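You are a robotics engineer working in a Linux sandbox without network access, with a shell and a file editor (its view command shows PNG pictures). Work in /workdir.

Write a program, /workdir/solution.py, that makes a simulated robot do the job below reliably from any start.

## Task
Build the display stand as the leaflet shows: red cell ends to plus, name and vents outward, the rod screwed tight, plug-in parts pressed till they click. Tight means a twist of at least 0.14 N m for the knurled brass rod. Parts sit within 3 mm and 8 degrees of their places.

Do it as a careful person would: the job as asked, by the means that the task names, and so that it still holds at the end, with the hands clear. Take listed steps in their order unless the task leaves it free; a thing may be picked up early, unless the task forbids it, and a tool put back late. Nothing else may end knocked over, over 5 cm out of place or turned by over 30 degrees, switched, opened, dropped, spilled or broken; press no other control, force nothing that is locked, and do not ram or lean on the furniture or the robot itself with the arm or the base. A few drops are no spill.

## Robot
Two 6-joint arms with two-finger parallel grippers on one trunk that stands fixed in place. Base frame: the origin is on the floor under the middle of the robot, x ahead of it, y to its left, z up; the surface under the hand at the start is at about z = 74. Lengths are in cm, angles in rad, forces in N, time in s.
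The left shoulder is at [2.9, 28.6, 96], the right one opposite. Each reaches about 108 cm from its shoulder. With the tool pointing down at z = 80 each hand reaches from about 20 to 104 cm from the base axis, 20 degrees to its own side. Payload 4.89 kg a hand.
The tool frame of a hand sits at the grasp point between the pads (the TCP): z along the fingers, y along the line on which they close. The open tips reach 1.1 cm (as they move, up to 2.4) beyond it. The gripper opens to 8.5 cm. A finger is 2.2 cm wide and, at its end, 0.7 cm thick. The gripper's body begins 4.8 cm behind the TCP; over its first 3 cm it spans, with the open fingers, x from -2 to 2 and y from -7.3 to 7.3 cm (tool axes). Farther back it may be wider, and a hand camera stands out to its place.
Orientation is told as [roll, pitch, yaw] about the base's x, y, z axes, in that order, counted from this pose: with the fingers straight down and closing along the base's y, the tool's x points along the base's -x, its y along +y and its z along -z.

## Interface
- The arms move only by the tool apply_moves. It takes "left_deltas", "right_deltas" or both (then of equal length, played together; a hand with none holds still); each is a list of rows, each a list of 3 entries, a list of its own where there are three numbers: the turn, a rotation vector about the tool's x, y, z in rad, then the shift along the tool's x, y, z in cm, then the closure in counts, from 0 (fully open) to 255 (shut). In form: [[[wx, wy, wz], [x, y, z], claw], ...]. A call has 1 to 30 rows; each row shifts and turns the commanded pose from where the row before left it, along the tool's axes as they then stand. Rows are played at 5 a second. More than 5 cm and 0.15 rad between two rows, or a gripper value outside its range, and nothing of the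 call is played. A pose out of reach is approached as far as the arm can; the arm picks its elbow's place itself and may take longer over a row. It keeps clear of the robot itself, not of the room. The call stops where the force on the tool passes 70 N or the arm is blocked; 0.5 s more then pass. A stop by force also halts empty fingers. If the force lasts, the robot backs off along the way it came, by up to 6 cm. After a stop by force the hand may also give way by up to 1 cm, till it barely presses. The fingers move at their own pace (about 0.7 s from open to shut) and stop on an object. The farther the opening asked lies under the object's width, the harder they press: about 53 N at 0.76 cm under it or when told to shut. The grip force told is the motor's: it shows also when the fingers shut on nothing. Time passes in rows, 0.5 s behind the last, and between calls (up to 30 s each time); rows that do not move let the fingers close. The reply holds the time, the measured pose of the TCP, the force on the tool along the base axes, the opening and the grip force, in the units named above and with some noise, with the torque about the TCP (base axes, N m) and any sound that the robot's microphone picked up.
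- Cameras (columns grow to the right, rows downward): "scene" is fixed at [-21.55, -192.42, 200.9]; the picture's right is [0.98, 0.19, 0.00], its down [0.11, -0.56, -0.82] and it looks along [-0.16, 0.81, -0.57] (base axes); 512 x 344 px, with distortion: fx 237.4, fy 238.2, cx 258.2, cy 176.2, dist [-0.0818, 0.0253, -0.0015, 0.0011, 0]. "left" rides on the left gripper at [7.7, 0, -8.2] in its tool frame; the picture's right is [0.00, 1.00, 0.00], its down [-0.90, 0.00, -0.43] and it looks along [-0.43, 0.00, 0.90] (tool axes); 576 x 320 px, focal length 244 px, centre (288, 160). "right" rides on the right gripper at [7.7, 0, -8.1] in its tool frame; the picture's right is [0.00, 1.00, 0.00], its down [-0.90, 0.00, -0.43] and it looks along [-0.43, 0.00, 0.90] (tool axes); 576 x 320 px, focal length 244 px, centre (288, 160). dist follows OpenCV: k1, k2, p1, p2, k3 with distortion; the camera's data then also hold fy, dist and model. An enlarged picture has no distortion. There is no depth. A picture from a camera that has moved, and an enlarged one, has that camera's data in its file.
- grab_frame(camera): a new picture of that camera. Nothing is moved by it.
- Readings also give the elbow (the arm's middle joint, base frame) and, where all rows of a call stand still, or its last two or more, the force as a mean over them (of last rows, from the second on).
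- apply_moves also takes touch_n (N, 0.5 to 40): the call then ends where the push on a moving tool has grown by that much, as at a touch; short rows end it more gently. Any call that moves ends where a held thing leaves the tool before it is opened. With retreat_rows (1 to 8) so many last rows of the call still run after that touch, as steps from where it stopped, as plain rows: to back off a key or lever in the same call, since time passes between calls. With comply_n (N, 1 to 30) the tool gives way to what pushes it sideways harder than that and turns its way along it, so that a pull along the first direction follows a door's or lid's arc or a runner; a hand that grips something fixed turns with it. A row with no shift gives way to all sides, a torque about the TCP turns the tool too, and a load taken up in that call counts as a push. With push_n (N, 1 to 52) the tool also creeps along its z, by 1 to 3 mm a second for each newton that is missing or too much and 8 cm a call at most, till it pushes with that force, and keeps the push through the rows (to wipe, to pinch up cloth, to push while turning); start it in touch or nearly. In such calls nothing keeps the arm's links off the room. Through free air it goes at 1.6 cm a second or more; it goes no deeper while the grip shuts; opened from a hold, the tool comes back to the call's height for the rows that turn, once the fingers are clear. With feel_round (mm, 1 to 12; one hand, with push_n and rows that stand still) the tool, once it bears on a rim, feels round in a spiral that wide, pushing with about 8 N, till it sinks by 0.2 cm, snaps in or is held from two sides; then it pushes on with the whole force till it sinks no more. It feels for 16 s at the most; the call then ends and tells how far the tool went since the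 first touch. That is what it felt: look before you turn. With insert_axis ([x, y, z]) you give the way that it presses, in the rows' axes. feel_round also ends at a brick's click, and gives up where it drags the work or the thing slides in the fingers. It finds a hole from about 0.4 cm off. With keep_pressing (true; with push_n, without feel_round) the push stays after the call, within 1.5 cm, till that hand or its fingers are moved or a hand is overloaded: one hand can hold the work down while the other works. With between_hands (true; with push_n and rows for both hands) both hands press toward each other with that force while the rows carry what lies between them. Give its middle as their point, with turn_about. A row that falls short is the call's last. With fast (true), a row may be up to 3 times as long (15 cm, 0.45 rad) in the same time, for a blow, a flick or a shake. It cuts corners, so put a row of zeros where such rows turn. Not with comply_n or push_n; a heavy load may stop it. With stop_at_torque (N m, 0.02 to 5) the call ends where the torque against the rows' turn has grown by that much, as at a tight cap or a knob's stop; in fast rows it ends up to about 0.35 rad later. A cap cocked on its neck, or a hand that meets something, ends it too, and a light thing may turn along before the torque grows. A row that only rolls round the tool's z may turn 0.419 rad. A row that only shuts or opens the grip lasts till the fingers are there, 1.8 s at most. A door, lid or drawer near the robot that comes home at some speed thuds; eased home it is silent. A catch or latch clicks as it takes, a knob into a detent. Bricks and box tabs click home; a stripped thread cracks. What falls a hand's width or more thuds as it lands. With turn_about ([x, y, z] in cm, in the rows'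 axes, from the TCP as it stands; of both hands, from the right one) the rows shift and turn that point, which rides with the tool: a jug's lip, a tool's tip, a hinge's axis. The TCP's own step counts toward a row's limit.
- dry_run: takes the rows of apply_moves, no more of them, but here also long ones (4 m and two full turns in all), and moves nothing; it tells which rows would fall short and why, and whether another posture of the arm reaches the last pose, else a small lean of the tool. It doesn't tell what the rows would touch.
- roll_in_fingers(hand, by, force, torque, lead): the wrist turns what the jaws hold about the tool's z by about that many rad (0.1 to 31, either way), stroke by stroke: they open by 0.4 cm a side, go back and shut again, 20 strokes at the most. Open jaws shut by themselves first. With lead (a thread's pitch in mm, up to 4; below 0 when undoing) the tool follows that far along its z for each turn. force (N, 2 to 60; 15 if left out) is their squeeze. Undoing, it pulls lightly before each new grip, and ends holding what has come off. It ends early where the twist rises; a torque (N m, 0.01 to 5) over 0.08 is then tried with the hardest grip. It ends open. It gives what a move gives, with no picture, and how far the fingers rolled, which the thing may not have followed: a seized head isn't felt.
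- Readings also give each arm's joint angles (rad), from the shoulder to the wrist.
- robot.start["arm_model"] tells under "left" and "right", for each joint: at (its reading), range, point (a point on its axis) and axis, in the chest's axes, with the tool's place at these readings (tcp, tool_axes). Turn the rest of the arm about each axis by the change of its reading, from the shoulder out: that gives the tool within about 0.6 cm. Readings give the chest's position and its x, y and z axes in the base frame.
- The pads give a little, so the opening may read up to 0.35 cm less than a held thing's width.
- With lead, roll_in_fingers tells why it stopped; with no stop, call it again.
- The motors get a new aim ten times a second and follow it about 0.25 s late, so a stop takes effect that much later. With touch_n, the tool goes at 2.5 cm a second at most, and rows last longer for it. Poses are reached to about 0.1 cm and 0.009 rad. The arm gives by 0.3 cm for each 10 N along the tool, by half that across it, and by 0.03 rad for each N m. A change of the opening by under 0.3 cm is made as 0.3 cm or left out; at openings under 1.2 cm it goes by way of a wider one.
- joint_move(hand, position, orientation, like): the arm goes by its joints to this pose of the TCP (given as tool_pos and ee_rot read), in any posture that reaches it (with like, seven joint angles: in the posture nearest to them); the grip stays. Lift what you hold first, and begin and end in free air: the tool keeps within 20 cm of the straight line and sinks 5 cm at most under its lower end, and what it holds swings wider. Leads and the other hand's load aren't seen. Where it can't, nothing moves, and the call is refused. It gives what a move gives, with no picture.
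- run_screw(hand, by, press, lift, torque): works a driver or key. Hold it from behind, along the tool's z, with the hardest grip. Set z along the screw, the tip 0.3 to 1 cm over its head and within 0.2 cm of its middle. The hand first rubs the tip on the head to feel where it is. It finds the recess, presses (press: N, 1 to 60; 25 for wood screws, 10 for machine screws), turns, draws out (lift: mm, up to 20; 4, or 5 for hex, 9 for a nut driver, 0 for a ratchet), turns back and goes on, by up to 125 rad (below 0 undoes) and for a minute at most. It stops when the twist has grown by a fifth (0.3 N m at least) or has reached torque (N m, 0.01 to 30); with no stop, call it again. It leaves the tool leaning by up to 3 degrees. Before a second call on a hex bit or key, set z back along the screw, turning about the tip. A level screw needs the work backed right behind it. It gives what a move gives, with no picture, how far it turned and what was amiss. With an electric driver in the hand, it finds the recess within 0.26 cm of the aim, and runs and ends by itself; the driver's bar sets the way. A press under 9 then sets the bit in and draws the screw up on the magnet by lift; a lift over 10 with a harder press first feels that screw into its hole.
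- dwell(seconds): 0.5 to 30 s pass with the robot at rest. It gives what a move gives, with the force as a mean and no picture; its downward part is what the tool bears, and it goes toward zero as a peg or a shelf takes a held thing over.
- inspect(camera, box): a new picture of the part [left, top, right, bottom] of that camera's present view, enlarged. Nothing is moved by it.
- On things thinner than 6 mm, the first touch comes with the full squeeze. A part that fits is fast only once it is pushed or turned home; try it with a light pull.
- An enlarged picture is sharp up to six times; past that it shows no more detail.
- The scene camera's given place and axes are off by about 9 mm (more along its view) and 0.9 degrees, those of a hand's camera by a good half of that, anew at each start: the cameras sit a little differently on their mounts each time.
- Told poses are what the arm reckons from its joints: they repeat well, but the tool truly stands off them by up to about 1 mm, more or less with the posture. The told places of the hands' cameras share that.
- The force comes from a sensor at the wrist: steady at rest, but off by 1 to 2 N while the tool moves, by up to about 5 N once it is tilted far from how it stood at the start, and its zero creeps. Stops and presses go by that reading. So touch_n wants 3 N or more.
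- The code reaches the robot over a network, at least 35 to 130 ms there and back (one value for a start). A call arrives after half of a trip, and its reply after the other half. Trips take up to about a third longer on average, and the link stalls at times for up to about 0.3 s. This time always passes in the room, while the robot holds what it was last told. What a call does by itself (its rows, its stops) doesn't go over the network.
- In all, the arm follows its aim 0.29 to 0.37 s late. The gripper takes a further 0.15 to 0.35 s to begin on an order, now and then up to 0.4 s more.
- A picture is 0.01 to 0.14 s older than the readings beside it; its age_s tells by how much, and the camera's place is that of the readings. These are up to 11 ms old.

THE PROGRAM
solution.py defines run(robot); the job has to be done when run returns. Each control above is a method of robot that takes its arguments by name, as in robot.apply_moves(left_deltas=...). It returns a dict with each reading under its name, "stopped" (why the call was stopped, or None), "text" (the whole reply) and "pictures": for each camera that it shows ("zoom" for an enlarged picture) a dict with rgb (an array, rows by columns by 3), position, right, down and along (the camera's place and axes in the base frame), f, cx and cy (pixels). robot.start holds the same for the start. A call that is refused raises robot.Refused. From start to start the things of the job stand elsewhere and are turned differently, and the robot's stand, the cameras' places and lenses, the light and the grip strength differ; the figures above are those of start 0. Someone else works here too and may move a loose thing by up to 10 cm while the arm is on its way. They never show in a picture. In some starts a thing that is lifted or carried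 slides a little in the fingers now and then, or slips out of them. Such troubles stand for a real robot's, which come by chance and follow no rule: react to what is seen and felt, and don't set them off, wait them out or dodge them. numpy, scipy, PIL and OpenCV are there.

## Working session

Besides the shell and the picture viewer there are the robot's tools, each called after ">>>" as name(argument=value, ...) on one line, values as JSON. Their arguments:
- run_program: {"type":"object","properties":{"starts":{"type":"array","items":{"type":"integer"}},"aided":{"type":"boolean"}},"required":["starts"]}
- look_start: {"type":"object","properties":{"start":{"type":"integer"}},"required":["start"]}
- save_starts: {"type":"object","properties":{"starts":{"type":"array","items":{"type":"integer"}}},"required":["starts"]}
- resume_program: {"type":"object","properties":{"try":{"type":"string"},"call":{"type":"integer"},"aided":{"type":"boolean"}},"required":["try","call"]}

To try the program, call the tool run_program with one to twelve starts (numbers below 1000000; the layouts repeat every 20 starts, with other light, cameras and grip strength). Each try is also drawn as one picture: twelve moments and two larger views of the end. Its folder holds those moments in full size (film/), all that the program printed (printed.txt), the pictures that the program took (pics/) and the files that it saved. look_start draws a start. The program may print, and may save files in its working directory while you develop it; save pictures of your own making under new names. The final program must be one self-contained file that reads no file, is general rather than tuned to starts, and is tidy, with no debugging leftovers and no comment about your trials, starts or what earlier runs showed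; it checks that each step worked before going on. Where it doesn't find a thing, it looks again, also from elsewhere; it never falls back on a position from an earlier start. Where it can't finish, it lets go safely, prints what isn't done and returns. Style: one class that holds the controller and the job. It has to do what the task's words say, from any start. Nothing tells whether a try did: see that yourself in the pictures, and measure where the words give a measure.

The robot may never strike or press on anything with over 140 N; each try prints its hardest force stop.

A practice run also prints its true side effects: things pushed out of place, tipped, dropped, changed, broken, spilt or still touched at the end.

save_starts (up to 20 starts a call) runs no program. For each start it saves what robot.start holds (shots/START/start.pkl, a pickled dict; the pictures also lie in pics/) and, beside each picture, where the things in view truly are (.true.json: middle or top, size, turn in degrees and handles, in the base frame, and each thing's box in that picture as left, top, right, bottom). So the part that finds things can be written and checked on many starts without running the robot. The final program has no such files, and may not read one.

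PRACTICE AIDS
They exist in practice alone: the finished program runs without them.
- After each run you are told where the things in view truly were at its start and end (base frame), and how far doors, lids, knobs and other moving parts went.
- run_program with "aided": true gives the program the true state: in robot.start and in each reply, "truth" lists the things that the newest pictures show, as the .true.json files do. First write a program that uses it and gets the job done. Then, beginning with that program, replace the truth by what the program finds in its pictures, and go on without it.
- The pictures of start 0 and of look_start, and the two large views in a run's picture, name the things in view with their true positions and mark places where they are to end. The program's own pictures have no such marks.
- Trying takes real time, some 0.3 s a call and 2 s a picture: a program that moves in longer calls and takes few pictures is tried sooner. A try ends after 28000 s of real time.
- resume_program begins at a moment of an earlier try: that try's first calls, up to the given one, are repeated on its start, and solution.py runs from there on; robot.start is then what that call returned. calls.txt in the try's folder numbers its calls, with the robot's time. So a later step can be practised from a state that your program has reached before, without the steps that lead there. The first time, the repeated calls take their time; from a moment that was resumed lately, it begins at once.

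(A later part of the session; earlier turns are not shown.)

View /workdir/runs/028_start127/film.png

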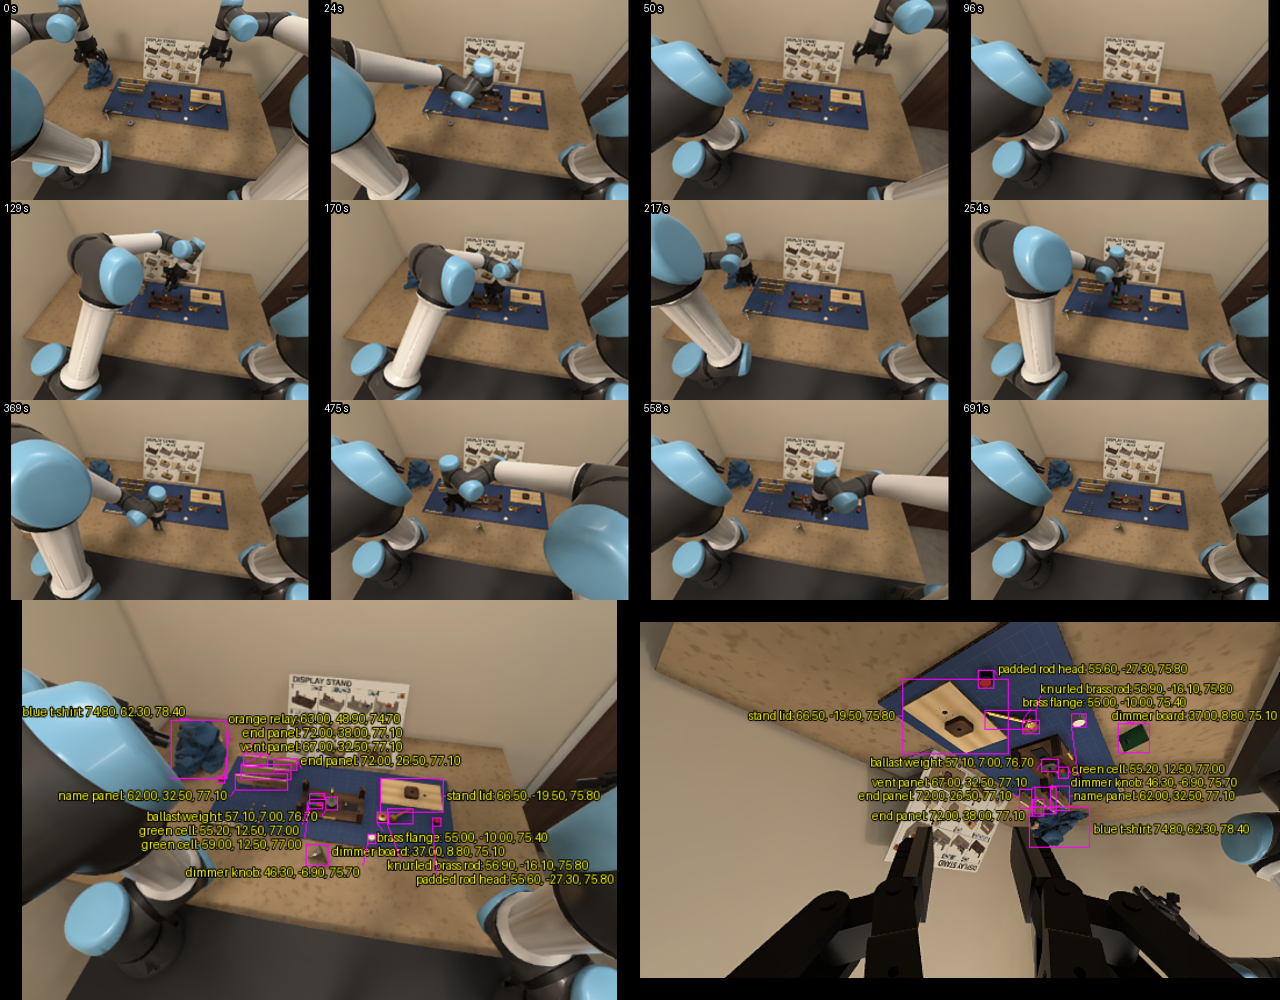

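```bash
cd /workdir; cut -c1-170 runs/028_start127/calls.txt | sed -n 95,310p; ls runs/028_start127/pics | wc -l
```

```text
95 200.6 s inspect
96 202.8 s apply_moves
97 205.9 s apply_moves
98 208.2 s apply_moves
99 209.8 s apply_moves
100 211.5 s apply_moves
101 213.4 s apply_moves
102 213.5 s inspect
103 217.1 s apply_moves
104 217.1 s inspect
105 219.1 s apply_moves
106 219.2 s inspect
107 221.1 s apply_moves
108 221.2 s inspect
109 224.9 s apply_moves
110 229.1 s apply_moves
111 229.2 s inspect
112 231.9 s apply_moves
113 234.0 s apply_moves
114 234.1 s inspect
115 235.6 s apply_moves
116 237.3 s apply_moves
117 237.4 s inspect
118 241.3 s apply_moves
119 241.4 s inspect
120 241.6 s inspect
121 243.9 s apply_moves
122 247.0 s apply_moves
123 249.3 s apply_moves
124 250.6 s apply_moves
125 252.3 s apply_moves
126 254.2 s apply_moves
127 254.3 s inspect
128 258.3 s apply_moves
129 258.4 s inspect
130 260.8 s apply_moves
131 260.8 s inspect
132 263.2 s apply_moves
133 263.3 s inspect
134 294.6 s apply_moves
135 296.7 s apply_moves
136 296.8 s inspect
137 299.5 s apply_moves
138 301.6 s apply_moves
139 301.7 s inspect
140 303.3 s apply_moves
141 305.0 s apply_moves
142 305.1 s inspect
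143 305.4 s inspect
144 309.3 s apply_moves
145 309.3 s inspect
146 309.6 s inspect
147 312.2 s apply_moves
148 314.5 s apply_moves
149 315.9 s apply_moves
150 317.8 s apply_moves
151 319.7 s apply_moves
152 319.8 s inspect
153 321.7 s apply_moves
154 321.8 s inspect
155 323.8 s apply_moves
156 323.9 s inspect
157 349.8 s apply_moves
158 351.7 s apply_moves
159 351.8 s inspect
160 354.6 s apply_moves
161 356.7 s apply_moves
162 356.8 s inspect
163 358.3 s apply_moves
164 360.0 s apply_moves
165 360.1 s inspect
166 360.4 s inspect
167 363.4 s apply_moves
168 363.5 s inspect
169 363.7 s inspect
170 366.5 s apply_moves
171 368.5 s apply_moves
172 369.8 s apply_moves
173 371.8 s apply_moves
174 374.9 s apply_moves
175 375.0 s inspect
176 376.9 s apply_moves
177 377.0 s inspect
178 378.9 s apply_moves
179 379.0 s inspect
180 396.2 s apply_moves
181 401.4 s apply_moves
182 401.4 s inspect
183 403.6 s apply_moves
184 403.7 s inspect
185 405.8 s apply_moves
186 405.9 s inspect
187 419.9 s apply_moves
188 423.8 s apply_moves
189 424.7 s apply_moves
190 425.7 s apply_moves
191 430.4 s apply_moves
192 430.5 s inspect
193 432.4 s apply_moves
194 432.5 s inspect
195 434.5 s apply_moves
196 434.6 s inspect
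197 447.2 s apply_moves
198 450.2 s apply_moves
199 451.1 s apply_moves
200 452.0 s apply_moves
201 455.6 s apply_moves
202 455.6 s inspect
203 457.6 s apply_moves
204 457.6 s inspect
205 459.6 s apply_moves
206 459.7 s inspect
207 464.7 s apply_moves
208 468.6 s apply_moves
209 469.6 s apply_moves
210 470.5 s apply_moves
211 475.3 s apply_moves
212 475.3 s inspect
213 477.3 s apply_moves
214 477.4 s inspect
215 479.3 s apply_moves
216 479.4 s inspect
217 492.7 s apply_moves
218 495.6 s apply_moves
219 496.6 s apply_moves
220 497.5 s apply_moves
221 501.0 s apply_moves
222 501.1 s inspect
223 503.0 s apply_moves
224 503.1 s inspect
225 505.1 s apply_moves
226 505.2 s inspect
227 518.2 s apply_moves
228 522.2 s apply_moves
229 523.1 s apply_moves
230 524.0 s apply_moves
231 528.8 s apply_moves
232 528.9 s inspect
233 530.8 s apply_moves
234 530.9 s inspect
235 532.8 s apply_moves
236 532.9 s inspect
237 545.9 s apply_moves
238 548.8 s apply_moves
239 549.7 s apply_moves
240 550.6 s apply_moves
241 554.2 s apply_moves
242 554.3 s inspect
243 556.2 s apply_moves
244 556.3 s inspect
245 558.3 s apply_moves
246 558.3 s inspect
247 569.2 s apply_moves
248 573.2 s apply_moves
249 574.1 s apply_moves
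250 575.0 s apply_moves
251 579.8 s apply_moves
252 579.9 s inspect
253 581.8 s apply_moves
254 581.9 s inspect
255 583.9 s apply_moves
256 583.9 s inspect
257 588.9 s apply_moves
258 591.8 s apply_moves
259 592.7 s apply_moves
260 593.6 s apply_moves
261 597.1 s apply_moves
262 597.2 s inspect
263 599.2 s apply_moves
264 599.3 s inspect
265 601.2 s apply_moves
266 601.3 s inspect
267 614.0 s apply_moves
268 617.9 s apply_moves
269 618.8 s apply_moves
270 619.8 s apply_moves
271 624.5 s apply_moves
272 624.6 s inspect
273 626.5 s apply_moves
274 626.6 s inspect
275 628.6 s apply_moves
276 628.6 s inspect
277 633.7 s apply_moves
278 636.6 s apply_moves
279 637.6 s apply_moves
280 638.5 s apply_moves
281 642.0 s apply_moves
282 642.1 s inspect
283 644.1 s apply_moves
284 644.1 s inspect
285 646.1 s apply_moves
286 646.2 s inspect
287 651.5 s apply_moves
288 655.5 s apply_moves
289 656.4 s apply_moves
290 657.3 s apply_moves
291 662.1 s apply_moves
292 662.2 s inspect
293 664.1 s apply_moves
294 664.2 s inspect
295 666.1 s apply_moves
296 666.2 s inspect
297 679.5 s apply_moves
298 682.5 s apply_moves
299 683.4 s apply_moves
300 684.3 s apply_moves
301 690.8 s apply_moves
230
```

```bash
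cd /workdir/dev; cat job.py
```

```text
    # ---- Going about

    def go(self, goal):
        """Take the working hand to a goal by a clear route. True if it got there."""
        for _ in range(3):
            poses = self.route(self.hand, goal)
            if poses and self.play(self.hand, poses):
                return True
            if not poses or self.reply["stopped"]:
                break
        return False

    def is_parked(self, hand):
        return np.linalg.norm(self.aim[hand] - PARKED[hand]) < 0.6

    def park(self):
        hand = self.hand
        if not self.is_parked(hand) and not self.go(PARKED[hand]):
            self.creep(raised(self.aim[hand], 8), 0.45, 15)
            if not self.go(PARKED[hand]):
                raise RuntimeError(f"the {hand} hand finds no way aside")

    def use(self, hand):
        """Make a hand the working one, and park the other."""
        if hand != self.hand:
            self.park()
            self.switch()

    def switch(self):
        """Go on with the other hand. The arms reckon places a little differently, so all poses are converted."""
        if self.held:
            self.held.part.pose = self.tool(self.hand) @ self.held.grip
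        self.hand = OTHER[self.hand]
        board = self.boards.get(self.hand, self.board)
        self.shift(board @ inverse(self.board), self.known())
        self.board = board

    def shift(self, change, parts):
        self.stand = change @ self.stand
        for part in parts:
            part.pose = change @ part.pose

    def jaws(self, opening):
        aim = self.aim[self.hand]
        self.claw[self.hand] = int(np.clip(round(255 * (1 - opening / OPEN)), 0, 255))
        if self.play(self.hand, [aim]):
            self.aim[self.hand] = aim

    def withdraw(self, opening):
        self.jaws(opening)
        self.move(self.hand, backed(self.aim[self.hand], APPROACH), 1.2)

    def creep(self, goal, stride, force):
        """Move in a straight line till the goal or a touch. Gives the distance that is left."""
        start = self.aim[self.hand]
        shift, turn = goal[:3, 3] - start[:3, 3], rotvec(inverse(start) @ goal)
        count = int(max(np.linalg.norm(shift) / stride, np.linalg.norm(turn) / 0.05)) + 1
        poses = [frame(start[:3, 3] + share * shift, start[:3, :3] @ turned(turn, share))
                 for share in np.arange(1, count + 1) / count]
        self.play(self.hand, poses + [goal], touch_n=force)
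        return (goal - self.tool(self.hand))[:3, 3] @ unit(shift)

    # ---- Looking about

    def look_from(self, points, eyes, attitudes=ATTITUDES):
        """Bring the camera to the first of the eyes from which it can see the points. True if there is one."""
        for eye in eyes:
            tool = self.vantage(self.hand, points, eye, attitudes)
            if tool is not None and self.go(tool):
                return True
        return False

    def overview(self, spot, pitch=0.0):
        """A wide view from high over a spot, or from as near to that as the arm gets: a list of one view or none."""
        eyes = [spot * [1, 1, 0] - back * unit(spot * [1, 1, 0]) + (TABLE + 46) * Z for back in range(0, 30, 3)]
        ahead = turned(Y, pitch) @ DOWN @ self.mount[self.hand][:3, 2]
        for eye in eyes:
            if self.look_from(eye + 30 * ahead[None], [eye], [(0, pitch)]):
                return [self.panorama(self.hand)]
        return []

    def survey(self):
        """Find the stand, calibrate both cameras on it, and find all else."""
        views = []
        for hand, side in SIDE.items():
            self.use(hand)
            own = []
            for spot in [(58, 20 * side, 0), (75, 0, 0), (50, -15 * side, 0), (70, 45 * side, 0)]:
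                own += self.overview(np.array(spot, float), 0.44)
                if self.boards or own and self.spot_stand(own):
                    break
            else:
                raise RuntimeError("the stand's floor is nowhere to be seen")
            own += self.overview(carry(self.stand, (-9, 27 * side, 0)))
            if not self.boards:
                self.spot_stand(own)
            self.cloth = self.spot_cloth(views + own)
            self.board = self.stand = self.boards[hand] = self.gauge(own)
            views += own
        for name, place in RACK.items():
            self.parts[name].pose = self.board @ place
        self.explain(views)
        for kind in SIGNS:
            for part in self.parts.values():
                if part.kind == kind and part.pose is None:
                    spots = self.spot(part, views)
                    if spots and spots[0].rating > 0.3:
                        part.pose = spots[0].pose
                        self.explain(views)

    def gauging_views(self):
        corners, views = carry(self.stand, self.shapes["stand"].corners), []
        for yaw, pitch, azimuth, slant in GAUGING:
            for less in (0, 0.1, 0.2, 0.3, 0.45):
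                eye = self.stand[:3, 3] + 2 * Z + 27 * bearing(azimuth, slant + less)
                if self.look_from(corners, [eye], [(yaw, pitch - less)]):
                    views.append(self.close_up(self.hand, corners))
                    break
        return views

    def gauge(self, wide):
        """Calibrate the working hand's camera on the stand. Gives the stand's pose."""
        lens, close = self.lens[self.hand], []
        for attempt in range(6):
            lens[:] = 0
            close = close if attempt % 3 else self.gauging_views()
            for view in close + wide:
                self.correct(view, lens)
            self.spot_stand(close + wide)
            pose, share = self.calibrate(self.hand, close, self.stand)
            if share > 0.7 - 0.03 * attempt:
                for view in wide:
                    self.correct(view, lens)
                play, reaches = [0.5, 0.5, 0.5, 1e-4, 1e-4, 0.02], (0.3, 0.2, 0.12, 0.08, 0.05, 0.05)
                return self.fit(self.shapes["stand"], pose, close + wide, play, reaches, lens=lens)[0]
        raise RuntimeError(f"the {self.hand} camera does not make out the stand")

    def explain(self, views, lost=None):
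        """Take the known things out of the views; only their colours if a lost part may lie on them."""
        for view in views:
            self.blank(view, [LEAFLET, LABEL], self.board, not lost)
            self.blank(view, self.shapes["stand"].solids, self.stand, not lost)
            for part in self.known(lost):
                self.blank(view, part.body.solids, part.pose, not lost or part.body.radius < 4)

    def study(self, part, pose, hints=()):
        """Look closely from several sides at a place where a part may be. Gives its pose there with a rating."""
        middle, radius = carry(pose, part.body.middle), part.body.radius
        points = middle + (0.8 * radius + 0.7) * np.array([X, -X, Y, -Y, Z * min(1, 2 / radius)])
        views = []
        for azimuth, slant in SIDES:
            eyes = [middle + (24 + radius / 2) * bearing(np.pi + (azimuth - np.pi) * (1 - less), slant + less / 2)
                    for less in (0, 0.2, 0.4)]
            eyes = [eye for eye in eyes if self.shows(part, pose, eye)]
            if self.look_from(points, eyes):
                views.append(self.close_up(self.hand, points))
                if len(views) == 3:
                    found = self.identify(part, views, middle, hints)
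                    if not 0.35 < found.rating < 0.8:
                        return found
        return self.identify(part, views, middle, hints) if len(views) > 1 else Record(pose=pose, rating=0.0)

    def shows(self, part, pose, eye):
        """Whether the things around leave most of a part open to an eye."""
        points = carry(pose, part.body.skin[(part.body.outward @ pose[:3, :3].T) @ (eye - pose[:3, 3]) > 0])
        covered = np.zeros(len(points), bool)
        for solids, place in self.around(part, pose):
            covered |= hidden(solids, carry(inverse(place), points), carry(inverse(place), eye))
        return covered.mean() < 0.5

    def find(self, part):
        """Measure a loose part's pose; if it isn't where it was, look around for it."""
        best, last = Record(rating=0.0), self.stand[:3, 3]
        if part.pose is not None:
            last, hints = carry(part.pose, part.body.middle), [part.pose]
            self.map_heights(part)
            likely = self.rested(part.body, [part.pose], self.support)[0]
            if np.linalg.norm((part.pose - self.seat(part))[:2, 3]) < 1.5:
                hints += [raised(self.seat(part), by) for by in np.arange(0, SEATS[part.name][2] + 0.3, 0.3)]
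                likely = raised(self.seat(part), SEATS[part.name][2] / 4)
            hints += [self.board @ place for place in RACK.values() if part.kind in PANELS
                      and np.linalg.norm((self.board @ place - part.pose)[:2, 3]) < 4]
            best = self.study(part, likely, hints)
        views, places = [], []
        lookouts = [(last + 6 * X, 0.44), (last - 16 * X, 0)]
        lookouts += [(carry(self.board, (x, y, 0)), pitch) for x, pitch in ((-9, 0), (-18, 0.44)) for y in (24, -24)]
        for spot, pitch in lookouts:
            if best.rating > 0.65:
                break
            self.use(self.nearer_hand(spot))
            views += self.overview(spot, pitch)
            self.explain(views, part)
            most = len(places) + 2
            for guess in self.spot(part, views) if views else []:
                middle = carry(guess.pose, part.body.middle)
                fresh = all(np.linalg.norm(middle - other) > 2 for other in places)
                if best.rating <= 0.65 and guess.rating > 0.3 and len(places) < most and fresh:
                    places.append(middle)
                    self.use(self.nearer_hand(middle))
                    best = max(best, self.study(part, guess.pose, [guess.pose]), key=lambda found: found.rating)
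        if best.rating < 0.5:
            raise RuntimeError(f"the {part.name} is nowhere to be seen")
        part.pose = best.pose

    def nearer_hand(self, spot):
        return self.hand if (spot - self.board[:3, 3])[1] * SIDE[self.hand] > -6 else OTHER[self.hand]

    def glance(self, part, play=(0.1, 0.1, 0.005, 0.001, 0.001, 0.02)):
        """Check from where the hand is that a part still lies there, and refine its pose. True if it does."""
        view = self.close_up(self.hand, carry(part.pose, part.body.corners), 12)
        reaches = (0.4, 0.3) * bool(self.loads[OTHER[self.hand]]) + (0.2, 0.12, 0.08, 0.05)
        pose, share = self.fit(part.body, part.pose, [view], play, reaches, self.around(part, part.pose))
        if share + 0.3 * self.match(part.body, pose, [view]) < 0.35:
            return False
        part.pose = pose
        return True

    def refit(self, host=None):
        """Measure from where the hand is the pose of a part in the stand, or of the whole by its floor or its lid.
        True if it was made out."""
        body, pose = (host.body, host.pose) if host else (self.shapes["stand"], self.stand)
        screens = self.around(host, pose) if host else [(part.body.solids, part.pose) for part in self.known()]
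        if self.held:
            screens.append((self.held.part.body.solids, self.tool(self.hand) @ self.held.grip))
        view = self.close_up(self.hand, carry(pose, body.corners))
        play = [0.1, 0.1, 0.005, 0.001, 0.001, 0.005] if host else [0.15, 0.15, 0.03, 1e-4, 1e-4, 0.01]
        found, share = self.fit(body, pose, [view], play, (0.35, 0.2, 0.12, 0.08, 0.05, 0.04), screens)
        if share > 0.45 and host and host.kind != "lid":
            host.pose = found
        elif share > 0.45:
            self.shift(found @ inverse(pose), [part for part in self.parts.values() if part.seated])
        return share > 0.45

    def find_stand(self):
        """Look around for the stand when it is no longer where it was."""
        lid = self.parts["lid"]
        body, last = (lid.body, lid.pose) if lid.seated else (self.shapes["stand"], self.stand)
        views = self.overview(last[:3, 3] - 14 * X)
        if views:
            seeds = [last @ frame((x, y, 0), heading * Z) for x, y in product(range(-12, 13, 3), repeat=2)
                     for heading in (-0.5, 0, 0.5)]
            fits = [self.fit(body, pose, views, [0.5, 0.5, 0.002, 1e-4, 1e-4, 0.05], (0.8, 0.5, 0.3, 0.2, 0.15))
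                    for pose in [last, *self.search(body, views, np.array(seeds), [1.5, 1.5, 0], [0, 0, 0.15])[0]]]
            pose, share = max(fits, key=lambda pair: pair[1])
            if share > 0.4:
                self.shift(pose @ inverse(last), [part for part in self.parts.values() if part.seated])

    def height_in_seat(self, part):
        """How far a part stands above its seat, or None if it isn't in line with it."""
        seat = self.seat(part)
        shift = carry(part.pose, part.body.middle) - carry(seat, part.body.middle)
        twist = min(np.linalg.norm(rotvec(inverse(seat) @ part.pose @ turn)) for turn in SYMMETRIES[part.kind])
        return shift[2] if np.hypot(*shift[:2]) < 0.28 and twist < 0.18 else None

    def is_home(self, part):
        height = self.height_in_seat(part)
        return height is not None and height < 0.2 and (part.fast or part.kind not in (*PLUG_INS, "rod"))

    # ---- Handling

    def turn_seen(self):
        """How far a large held part has turned between the fingers, as the parked hand sees it; or None."""
        held, other = self.held, OTHER[self.hand]
        if held.part.body.radius < 4 or not self.is_parked(other):
            return None
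        body, tool = held.part.body, self.boards[other] @ inverse(self.board) @ self.tool(self.hand)
        view = self.close_up(other, carry(tool @ held.grip, body.corners), 5)
        screens = [(gripper(round(held.width, 1)), tool), *self.around(held.part, tool @ held.grip)]
        play, reaches = [0.2, 0.2, 0.4, 0.002, 0.05, 0.002], (0.5, 0.3, 0.2, 0.12, 0.1)
        fits = [self.fit(body, raised(tool @ swivel(turn) @ held.grip, -slide), [view], play, reaches, screens,
                         axes=tool[:3, :3])
                for slide, turn in product((0, 0.5), (0, -0.06, 0.06, -0.13, 0.13))]
        turns = [(rotvec(inverse(tool) @ pose @ inverse(held.grip))[1], share) for pose, share in fits]
        turn, share = max(turns, key=lambda pair: pair[1] - 0.5 * abs(pair[0]))
        return turn * (abs(turn) > 0.015) if share > 0.5 else None

    def weigh_up(self):
        """Measure how the held part sits between the fingers, in which it may have slid down or turned."""
        held, tool, seen = self.held, self.tool(self.hand), self.turn_seen()
        body, pose = held.part.body, tool @ swivel(seen or 0) @ held.grip
        view = self.close_up(self.hand, carry(pose, body.corners), 25)
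        down = unit(tool[2, 1] * tool[:3, 1] - Z)
        axes, fits = np.c_[np.cross(tool[:3, 1], down), tool[:3, 1], down], []
        aside, askew = (0.05, 0.02) if body.radius > 4 else (0.003, 0.002)
        for slide, turn in [(0, 0), *product((0.1, 0.35, 0.6), (0, -0.08, 0.08) if seen is None else (0,))]:
            start = frame(slide * down) @ tool @ swivel(turn) @ inverse(tool) @ pose
            play = [0.02 if turn else 0.002, aside, 0.3 if slide else 0.002, 0.001, 0.1 if turn else 0.001, askew]
            found, share = self.fit(body, start, [view], play, (0.2, 0.12, 0.08, 0.05, 0.04), axes=axes)
            risen = (carry(pose, body.middle) - carry(found, body.middle)) @ down > 0.15
            unlikely = 0.04 * (slide > 0) + 0.2 * (turn != 0) + risen
            fits.append((share + 0.3 * self.match(body, found, [view]) - unlikely, found))
        held.grip = inverse(view.tool) @ max(fits, key=lambda pair: pair[0])[1]

    def close_in(self, part, tool, width):
        """Bring the fingers to a pose at a part, checking on the way that it is still there. True on arrival."""
        planned, cloud = inverse(part.pose) @ tool, self.obstacles(part)
        way_in = [backed(tool, by) for by in (0, 2, APPROACH)]
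        spares = (spare for spare in (2.0, 1.4) if min(self.room(each, width + spare, cloud) for each in way_in) > 0)
        spare = next(spares, 0.8)
        self.jaws(width and width + spare)
        if not self.go(backed(tool, APPROACH)) or not self.glance(part) and width:
            return False
        tool = part.pose @ planned
        arrived = self.creep(backed(tool, 0.8), 0.45, 8) < 0.3 and self.creep(tool, 0.15, 5) < 0.2
        if arrived and (not width or self.glance(part)):
            return True
        self.move(self.hand, backed(tool, APPROACH), 1.2)
        return False

    def grip(self, part, step):
        """Close the fingers on a part as planned. True if they hold it."""
        hand, planned = self.hand, inverse(part.pose) @ step.take
        if self.close_in(part, step.take, step.width):
            off = inverse(self.tool(hand)) @ part.pose @ planned
            self.jaws(step.width - 1)
            if abs(self.width(hand) - step.width + 0.1) < 0.4:
                grip = frame(off[:3, 3] * [1, 0, 1], rotvec(off) * Y) @ inverse(planned)
                self.loads[hand] = Record(part=part, grip=grip, width=step.width, taken=step.take)
                return True
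            self.withdraw(max(step.width, self.width(hand)) + 0.8)
        part.misses.append(step.take)
        return False

    def lift(self, part):
        """Raise the held part clear of whatever it stands in or on."""
        self.map_heights(part)
        points = carry(part.pose, part.body.cloud)
        depth = max((self.support(points + 0.4 * way) - points[:, 2]).max() for way in (X, -X, Y, -Y))
        part.fast, part.presses = False, 0
        self.move(self.hand, raised(self.aim[self.hand], max(LIFT, depth + 1.5)), 1.2)
        self.weigh_up()

    def release(self):
        held, self.loads[self.hand] = self.held, None
        held.part.pose = self.tool(self.hand) @ held.grip
        self.withdraw(held.width + 0.8)

    def hand_over(self, part, offer):
        """Hold the part out and take it with the other hand. Gives that hand's step, or None."""
        step = None
        if self.go(offer.give):
            self.weigh_up()
            self.switch()
            step = self.plan(part, [self.hand], 2)
            if step and self.grip(part, step):
                self.switch()
                self.release()
            else:
                step = None
            self.use(OTHER[self.hand])
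        if step is None:
            part.misses.append(offer.give)
        return step

    def set_down(self, goal):
        """Put the held part on the ground at a pose, if there is a way there."""
        if self.go(raised(goal @ inverse(self.held.grip), LIFT)):
            self.weigh_up()
            tool = goal @ inverse(self.held.grip)
            if self.creep(raised(tool, 0.5), 0.45, 6) < 0.3:
                self.creep(raised(tool, -0.3), 0.08, 3)
            self.release()

    def let_go(self):
        """Put the held part down in a free place, or else lower it onto whatever is under it."""
        held = self.held
        steepest = min(self.tool(self.hand), held.taken, key=lambda tool: tool[2, 2])
        for goal in self.free_poses(held.part, (steepest @ held.grip)[:3, :3]):
            if self.held and self.room(goal @ inverse(held.grip), held.width + 0.8, self.obstacles()) > 0:
                self.set_down(goal)
        if self.held:
            lowest = carry(self.tool(self.hand) @ held.grip, held.part.body.corners)[:, 2].min()
            self.creep(raised(self.aim[self.hand], TABLE - lowest), 0.3, 4)
            self.release()

    def settle(self, tool):
        """Come down to a pose, again if need be, till the held part stands truly over its place. False at a touch."""
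        corners = carry(self.held.grip, self.held.part.body.corners)
        if not self.move(self.hand, tool, 0.6, touch_n=12):
            return False
        for _ in range(4):
            if np.abs(carry(self.tool(self.hand), corners) - carry(tool, corners))[:, :2].max() > 0.045:
                self.play(self.hand, [raised(tool, 0.4), raised(tool, 0.2), tool, tool])
        return True

    def push(self, force, rows=8, **options):
        """Push straight down with a force. True once something has clicked."""
        hand = self.hand
        self.play(hand, [self.aim[hand]] * rows, push_n=force,
                  insert_axis=(-Z @ self.aim[hand][:3, :3]).tolist(), **options)
        self.aim[hand] = raised(self.tool(hand), -GIVE * max(0, self.reply[hand + "_force"][2]))
        return self.clicked

    def ease(self):
        self.move(self.hand, self.tool(self.hand))

    def height_over(self, tool):
        return (self.tool(self.hand) - tool)[2, 3]

    def slide_home(self, tool):
        """Lower the held part along its guides, giving way to them. If it catches on the stud, feel for the way on.
        True if it went down."""
        start, stalls = self.height_over(tool), 0
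        while self.height_over(tool) > 0.25 and stalls < 3:
            before = self.height_over(tool)
            self.push(6 + stalls, int(min(30, 8 + 7 * before)), comply_n=1)
            if before - self.height_over(tool) < 0.1:
                stalls += 1
                if before > 1 and self.held.part.kind not in PANELS:
                    self.push(9, feel_round=1 + stalls / 2)
        self.ease()
        return self.height_over(tool) < start - 1

    def plug_in(self, part, tool):
        """Press the held part down, ever harder, till it clicks. Where it does not give, feel round for the socket.
        True if it gave way."""
        self.clicked = False
        self.push(4, 12, comply_n=1)
        touched = self.height_over(tool)
        for force in (20, 35, 50):
            if self.clicked or self.height_over(tool) < min(touched, 0) - 0.3 or self.push(force):
                break
            if self.height_over(tool) > touched - 0.18:
                self.ease()
                self.push(force, feel_round=1.5 + force / 20)
        part.fast, sunk = self.clicked, touched - self.height_over(tool)
        self.ease()
        return part.fast or sunk > 0.18

    def screw(self):
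        """Turn the rod between the fingers till it is tight. True if it is."""
        for _ in range(4):
            self.reply = self.robot.roll_in_fingers(hand=self.hand, by=20, force=30, torque=TWIST, lead=1.25)
            self.aim[self.hand] = self.tool(self.hand)
            if self.reply["stopped"]:
                break
        return "torque asked" in str(self.reply["stopped"])

    def enter(self, part, tool):
        """Lower the held part into its seat, where the tool has the given pose. True if it went part way in."""
        entry = SEATS[part.name][2]
        if self.settle(raised(tool, entry + 0.6)):
            if part.kind == "rod":
                self.push(4, 15, comply_n=1)
                self.ease()
                part.fast = self.screw()
                return True
            if part.kind in PLUG_INS:
                gave = self.plug_in(part, tool)
            else:
                gave = self.slide_home(tool)
            if part.fast or gave and -0.4 < self.height_over(tool) < max(entry - 1.2, entry / 2):
                return True
        self.move(self.hand, raised(self.aim[self.hand], max(2, entry + HOVER - self.height_over(tool))), 1.0)
        return False

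    def insert(self, part, goal):
        """Bring the held part over its seat, put it in and check it. If it does not enter, it stays in the hand."""
        variant, host = inverse(self.seat(part)) @ goal, self.parts.get(SEATS[part.name][0])
        for again in (False, True):
            if not self.go(raised(self.seat(part) @ variant @ inverse(self.held.grip), SEATS[part.name][2] + HOVER)):
                return
            self.weigh_up()
            landmark = self.parts["lid"] if self.parts["rod"].seated else None
            if part.kind != "lid" and not self.refit(landmark) and not again:
                self.find_stand()
                continue
            if host:
                self.refit(host)
            tool = self.seat(part) @ variant @ inverse(self.held.grip)
            if self.enter(part, tool):
                felt_home = part.fast or self.height_over(tool) < 0.25
                self.release()
                doubtful, part.pose = raised(part.pose, 0.3), self.seat(part) @ variant
                if not felt_home or not self.glance(part, (0.02, 0.02, 0.001, 0.001, 0.001, 0.02)):
                    part.pose = doubtful
                return

    def fasten(self, part):
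        """Go back to a part that stands in its seat, and screw it tight or press it home with the finger tips."""
        top = part.body.corners[part.body.corners[:, 2] > part.body.corners[:, 2].max() - 0.02].mean(0)
        tips = Record(pose=frame(top + (finger_reach(0) + 0.3) * Z, DOWN), width=0)
        grasp = grasps("rod")[0] if part.kind == "rod" else tips
        part.presses += 1
        part.pose = raised(self.seat(part), self.height_in_seat(part))
        way = self.access(self.hand, part, part.pose, grasp, self.obstacles(part), 1.5)
        if way and self.close_in(part, way.tool, grasp.width):
            if part.kind == "rod":
                part.fast = self.screw()
            else:
                self.clicked = False
                clicked = any(self.push(force) for force in (5, 25, 40, 52))
                part.fast = clicked or self.reply[self.hand + "_force"][2] > 45
                self.ease()
            self.withdraw(grasp.width and grasp.width + 0.8)

    def drag(self, part):
        """Slide a part that no grip suits towards open ground with the shut fingers."""
        for hand in (self.hand, OTHER[self.hand]):
            stroke = self.stroke(hand, part)
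            if stroke:
                self.use(hand)
                part.misses.append(stroke.tool)
                if self.close_in(part, stroke.tool, 0):
                    if stroke.on_top:
                        self.push(7)
                    left = self.creep(frame(stroke.shift) @ self.aim[hand], 0.3, 4 + 8 * stroke.on_top)
                    part.pose = frame(stroke.shift - left * unit(stroke.shift)) @ part.pose
                    self.withdraw(0)
                return
        raise RuntimeError(f"the fingers do not get at the {part.name} as it lies")

    # ---- The job

    def advance(self, part):
        """Look where a part is, and take the next step with it."""
        self.use(self.hand if part.pose is None else self.nearer_hand(part.pose[:3, 3]))
        self.find(part)
        if self.is_home(part):
            return
        if self.height_in_seat(part) is not None and part.kind in (*PLUG_INS, "rod") and part.presses < 2:
            return self.fasten(part)
        step = self.plan(part)
        if step and step.hand != self.hand:
            self.use(step.hand)
            self.find(part)
            step = self.plan(part)
        if not step:
            return self.drag(part)
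        self.use(step.hand)
        if step.purpose == "seat" and part.kind == "lid":
            # Once in the hand, the lid hides the stand from the camera.
            if self.go(raised(step.give, SEATS["lid"][2] + HOVER + 3)) and not self.refit():
                return self.find_stand()
            step = self.plan(part, [self.hand]) or step
        if self.grip(part, step):
            self.lift(part)
            step = self.hand_over(part, step) if step.purpose == "offer" else step
            if step and step.purpose == "seat":
                self.insert(part, step.goal)
            elif step:
                self.set_down(step.goal)
        if self.held:
            self.let_go()

    def install(self, part):
        for _ in range(14):
            try:
                self.advance(part)
            except InterruptedError as slip:
                print(f"Trouble: {slip}.")
                self.move(self.hand, raised(self.aim[self.hand], 5), 1.2)
                continue
            if self.is_home(part):
                part.seated = True
                return
        raise RuntimeError(f"the {part.name} does not go in")

    def leave(self):
        """Put down whatever a hand still holds, and take both hands out of the way."""
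        for _ in HANDS:
            try:
                if self.held:
                    self.let_go()
                self.park()
            except (RuntimeError, InterruptedError, self.robot.Refused) as trouble:
                print(f"Trouble: {trouble}.")
            self.switch()

    def work(self):
        try:
            self.survey()
            for part in self.parts.values():
                self.install(part)
        except (RuntimeError, self.robot.Refused) as trouble:
            print(f"Stopped: {trouble}.")
        self.leave()
        missing = [part.name for part in self.parts.values() if not part.seated]
        print("Not fitted: " + ", ".join(missing) + "." if missing else "The stand is built.")


def run(robot):
    StandBuilder(robot).work()
```

```bash
cd /workdir/dev; cat plan.py
```

```text
    # ---- Planning

    def obstacles(self, but=None, now=True):
        """Points on all that stands about, but for one part, and on the other hand if it now holds something out."""
        clouds = [carry(self.board, board_cloud()), carry(self.stand, self.shapes["stand"].cloud), self.cloth]
        other = OTHER[self.hand]
        if now and self.loads[other]:
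            clouds.append(carry(self.aim[other], gripper_cloud(round(self.width(other), 1))))
        return np.concatenate(clouds + [carry(part.pose, part.body.cloud) for part in self.known(but)])

    def room(self, tool, width, cloud, load=None):
        """The least gap that a hand and its load leave to the ground and the obstacles, beyond a small margin."""
        solids = gripper(round(width, 1))
        margins = np.where(np.arange(len(solids)) < 4, 0.08, 0.45)
        corners = carry(tool, np.concatenate([solid.corners for solid in solids]))
        counts = [len(solid.corners) for solid in solids]
        least = (corners[:, 2] - self.ground(corners) - np.repeat(margins, counts)).min()
        if least < 0:
            return least
        local = carry(inverse(tool), cloud)
        near = local[(np.abs(local - [2.2, 0, -10]) < [9.7, 9.2, 14]).all(1)]
        for solid, margin in zip(solids, margins):
            least = min(least, gap(solid, near).min(initial=9) - margin)
        if load:
            local = carry(inverse(load.grip), local)
            near = local[np.linalg.norm(local - load.part.body.middle, axis=1) < load.part.body.radius + 2]
            corners = carry(tool @ load.grip, load.part.body.corners)
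            least = min(least, (corners[:, 2] - self.ground(corners)).min(),
                        *[gap(solid, near).min(initial=9) for solid in load.part.body.solids])
        return min(least, 1.5)

    def reaches(self, hand, tool, cloud):
        """Whether an arm can take a pose with its forearm and wrist well clear of the things and the parked arm."""
        posture = self.posture(hand, tool)
        if not posture or SIDE[hand] * tool[1, 3] < -FARTHEST_ACROSS:
            return False
        links = np.concatenate([np.linspace(a, b, 4) for a, b in zip(posture.corners, posture.corners[1:])])
        over_chest = (links[:, 0] < 22) & (links[:, 2] < 100)
        if over_chest.any() or links[:, 2].min() < self.stand[2, 3] + 10:
            return False
        tall = cloud[cloud[:, 2] > links[:, 2].min() - 9]
        return (np.linalg.norm(tall[:, None] - links, axis=2) > 8.5).all()

    def route(self, hand, goal):
        """Tool poses that lead clear of everything to a goal: straight if possible, else over the top."""
        start, cloud = self.aim[hand], self.obstacles()
        width = max(self.width(hand), OPEN * (1 - self.claw[hand] / 255))
        need = min(1.2, *[self.room(tool, width, cloud, self.held) - 0.1 for tool in (start, goal)])
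        low = min(start[2, 3], goal[2, 3])
        for inward, rise in product((0, 8, 18), (0, 2, 4, 6, 8, 12, 17, 23, 30)):
            stops = [start]
            for tool in (start, goal) if rise else ():
                above = raised(tool, max(0, low + rise - tool[2, 3]))
                stops.append(frame(-inward * unit(tool[:3, 3] * [1, 1, 0]) * (not self.posture(hand, above))) @ above)
            stops.append(goal)
            legs = [self.line(hand, a, b, 2.5 if self.held else 4.0)
                    for a, b in zip(stops, stops[1:]) if not np.allclose(a, b)]
            poses = [pose for leg in legs for pose in leg]
            if all(self.reaches(hand, pose, cloud) and self.room(pose, width, cloud, self.held) > need
                   for pose in poses[:-1]):
                return poses + [goal]
        return None

    def vantage(self, hand, points, eye, attitudes=ATTITUDES):
        """A tool pose that puts the camera at the eye with the points in view, or None."""
        cloud, width, best, most = self.obstacles(), round(self.width(hand), 1), None, 0.6
        for yaw, pitch in attitudes:
            turn = turned(Z, yaw) @ turned(Y, pitch) @ DOWN
            tool = frame(eye - turn @ self.mount[hand][:3, 3], turn)
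            camera = self.camera(hand, tool)
            seen = (np.abs(project(camera, points) - camera.centre) < camera.centre * 0.97).all(1)
            seen &= ~hidden(gripper(width)[:6], carry(inverse(tool), points), self.mount[hand][:3, 3], 0.4)
            better = seen.mean() > most
            if better and self.reaches(hand, tool, cloud) and self.room(tool, width, cloud, self.held) > 1.2:
                best, most = tool, seen.mean() + 0.1
        return best

    def access(self, hand, part, pose, grasp, cloud, rise):
        """The best way to have a part in a grasp at a pose: with room to come and go, empty and loaded, or None."""
        tools = pose @ np.array(SYMMETRIES[part.kind]) @ grasp.pose
        costs = 1.5 * (1 + tools[:, 2, 2]) + 0.06 * (1 + tools[:, 0, 0]) + 3 * tools[:, 2, 1] ** 2
        for miss in part.misses:
            alike = np.abs((tools[:, :3, :3] * miss[:3, :3]).sum(1)).min(1) > 0.97
            costs += 0.25 * alike * (np.linalg.norm(tools[:, :3, 3] - miss[:3, 3], axis=1) < 1)
        usable = (tools[:, 2, 2] < -0.3) & (np.abs(tools[:, 2, 1]) < 0.82)
        best, enough, whole = None, np.inf, np.r_[cloud, carry(pose, part.body.cloud)]
        for tool, cost in [(tools[i], costs[i]) for i in np.argsort(costs) if usable[i]]:
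            if cost >= enough:
                break
            checks = [(tool, grasp.width + 0.8, cloud), (tool, grasp.width, cloud)]
            checks += [(backed(tool, by), grasp.width + 0.8, whole) for by in (0, 1.5, 3, APPROACH)]
            checks += [(raised(tool, by), grasp.width, cloud) for by in np.linspace(1.5, rise, 3)]
            rooms = list(takewhile(lambda room: room > 0, (self.room(*check) for check in checks)))
            if len(rooms) < len(checks):
                continue
            cost += 0.3 * np.exp(-min(rooms[:2] + rooms[-3:]) / 0.3)
            stops = (tool, backed(tool, APPROACH), raised(tool, rise))
            if cost < enough and all(self.reaches(hand, each, cloud) for each in stops):
                best, enough = Record(tool=tool, grip=inverse(tool) @ pose, cost=cost), cost
        return best

    def reacher(self, hand, part, pose, rise):
        """A function that tells, and remembers, the access to a part at a pose for the number of a grasp."""
        cloud = self.obstacles(part, now=pose is part.pose)
        cloud = cloud[np.linalg.norm(cloud[:, :2] - pose[:2, 3], axis=1) < 45]
        return lru_cache(None)(lambda number: self.access(hand, part, pose, grasps(part.kind)[number], cloud, rise))

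    @staticmethod
    def transfer(hand, part, source, target, purpose):
        """The best grasp that has access at both ends of a move, or None. The purpose is "seat", "rest" or "offer"."""
        best = None
        for number, grasp in enumerate(grasps(part.kind)):
            if best and grasp.cost > best.cost:
                break
            if grasp.suits[purpose] and source(number) and target(number):
                take, give = source(number), target(number)
                if not best or grasp.cost + take.cost + give.cost < best.cost:
                    best = Record(hand=hand, purpose=purpose, width=grasp.width, take=take.tool, give=give.tool,
                                  goal=give.tool @ take.grip, cost=grasp.cost + take.cost + give.cost)
        return best

    def free_poses(self, part, turn):
        """The handiest few poses in which a part, turned so, rests on level ground with room around it."""
        footprint = thinned((part.body.cloud - part.body.middle) @ turn.T * [1, 1, 0], 0.3 * part.body.radius ** 0.5)
        grid = carry(self.board, [(x, y, 0) for x in range(-30, 16, 2) for y in range(-40, 41, 2)])
        level = np.ptp(self.ground(grid[:, None] + footprint + 0.7 * unit(footprint)), axis=1) == 0
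        grid = grid[level & (grid[:, 0] > NEAREST)]
        cloud = self.obstacles(part, now=False)
        cloud = thinned(cloud[cloud[:, 2] > self.board[2, 3] + 0.1] * [1, 1, 0], 0.5)
        space = cKDTree(cloud[:, :2]).query((grid[:, None] + footprint)[..., :2])[0].min(1)
        cost = 0.08 * np.linalg.norm(grid - carry(self.stand, -12 * X), axis=1)
        cost += 0.05 * np.linalg.norm(grid - part.pose[:3, 3], axis=1)
        order, spots = np.argsort(cost - np.minimum(space, 8)), []
        for spot in grid[order][space[order] > 1]:
            if len(spots) < 4 and all(np.linalg.norm(spot - other) > 9 for other in spots):
                spots.append(spot)
        return [self.rested(part.body, [frame(spot - turn @ part.body.middle, turn)], self.ground)[0] for spot in spots]

    def stopovers(self, part, pose, upright):
        """Groups of poses in which a part may be set down on its way, upright or else on a side or as it lies."""
        ups = (pose @ np.array(SYMMETRIES[part.kind]))[:, 2, :3]
        sides = sorted(unit(np.array(RESTS[part.kind][1:], float).reshape(-1, 3)), key=lambda side: -(ups @ side).max())
        for up in [Z] if upright else [pose[2, :3]] if part.kind in PANELS else [*sides[:2], pose[2, :3]]:
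            spins = SPINS[::24 if part.kind in ROUND and upright else 2]
            turns = [spin[:3, :3] @ Rotation.align_vectors(Z, up)[0].as_matrix() for spin in spins]
            for group in zip_longest(*[self.free_poses(part, turn) for turn in turns]):
                yield [pose for pose in group if pose is not None]

    def transfers(self, hand, part, source, targets, purpose):
        """The possible transfers of a part to any of some poses, the best first."""
        steps = [self.transfer(hand, part, source, self.reacher(hand, part, target, LIFT), purpose)
                 for target in targets]
        return sorted(filter(None, steps), key=lambda step: step.cost)

    def next_step(self, hand, part, pose, depth, seats):
        """A transfer that seats a part, or after which at most so many more do; at depth 3, any that takes it to a free
        place. A flat panel is offered to the other hand."""
        source = self.reacher(hand, part, pose, LIFT)
        if depth == 0:
            return self.transfer(hand, part, source, seats[hand], "seat")
        if depth == 2 and part.kind in PANELS:
            top = unit(Z - SIDE[hand] * Y)
            offers = [frame(MIDAIR - 2.2 * top, np.c_[np.cross(way, top), way, top]) for way in (X, -X)]
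            return next(iter(self.transfers(hand, part, source, offers, "offer")), None)
        if not any(source(number) for number in range(len(grasps(part.kind)))):
            return None
        for targets in self.stopovers(part, pose, depth == 1):
            steps = self.transfers(hand, part, source, targets, "rest")
            for step in [step for step in steps if not np.allclose(step.take, step.give, atol=0.4)][:6]:
                onward = (self.next_step(each, part, step.goal, depth - 1, seats) for each in (hand, OTHER[hand]))
                if depth == 3 or any(onward):
                    return step
        return None

    def plan(self, part, hands=HANDS, depths=4):
        """The first transfer on the shortest way to a part's seat, or None."""
        seats = {hand: self.reacher(hand, part, self.seat(part), SEATS[part.name][2] + HOVER) for hand in HANDS}
        if not any(seats[hand](number) for number, grasp in enumerate(grasps(part.kind)) if grasp.suits["seat"]
                   for hand in HANDS):
            raise RuntimeError(f"there is no room to put the {part.name} in")
        steps = (self.next_step(hand, part, part.pose, depth, seats)
                 for depth, hand in product(range(depths), sorted(hands, key=lambda each: each != self.hand)))
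        return next(filter(None, steps), None)

    def stroke(self, hand, part):
        """A pose for the shut fingers behind or on a part, and a shift that slides it towards more room; or None."""
        cloud, own = self.obstacles(part), carry(part.pose, part.body.cloud)
        middle, foot = own.mean(0), np.maximum(own[:, 2], self.ground(own)).min()
        bars = cKDTree(cloud[cloud[:, 2] > foot + 0.1])

        def merit(way):
            gaps = [min(2, bars.query(own + by * way)[0].min()) for by in (0, 1, 2, 4, 6)]
            barred = min(gaps) < min(0.4, gaps[0] - 0.15)
            return sum(gaps) - 10 * barred - way @ unit(middle - carry(self.stand, -12 * X)) + self.chance.random()

        heading = np.arctan2(*part.pose[1::-1, np.ptp(part.body.corners, axis=0).argmax()])
        ways = sorted((bearing(heading + step * np.pi / 8, np.pi / 2) for step in range(16)), key=merit, reverse=True)
        tops = thinned(carry(part.pose, part.body.skin[part.body.outward @ part.pose[2, :3] > 0.45]), 0.5)
        tops = tops[np.argsort(np.linalg.norm((tops - middle)[:, :2], axis=1))][:20]
        shoves = [(way, np.r_[middle[:2], foot + 0.2], -way) for way in ways if merit(way) > -1]
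        drags = list(product(ways[:4], tops, [Z]))
        strokes = drags + shoves if len(part.misses) % 3 == 2 else shoves + drags
        for length, (way, spot, back), turn in product((7, 3), strokes, SPINS[6::6] + SPINS[:1]):
            inside = frame(spot + finger_reach(0) * Z, np.c_[way, np.cross(way, Z), -Z]) @ turn
            tools = (frame(by * back) @ inside for by in np.arange(0.4, 2 * part.body.radius, 0.4))
            tool = next((tool for tool in tools if self.room(tool, 0, own) > 0.05), inside)
            path = [frame(by * way) @ tool for by in range(length + 1)]
            clear = (self.room(each, 0, cloud) > 0 and self.reaches(hand, each, cloud) for each in path)
            if tool is not inside and all(clear):
                return Record(tool=tool, shift=length * way, on_top=back is Z)
        return None

    def seat(self, part):
        host, pose, _ = SEATS[part.name]
        return (self.stand if host == "stand" else self.parts[host].pose) @ pose
```

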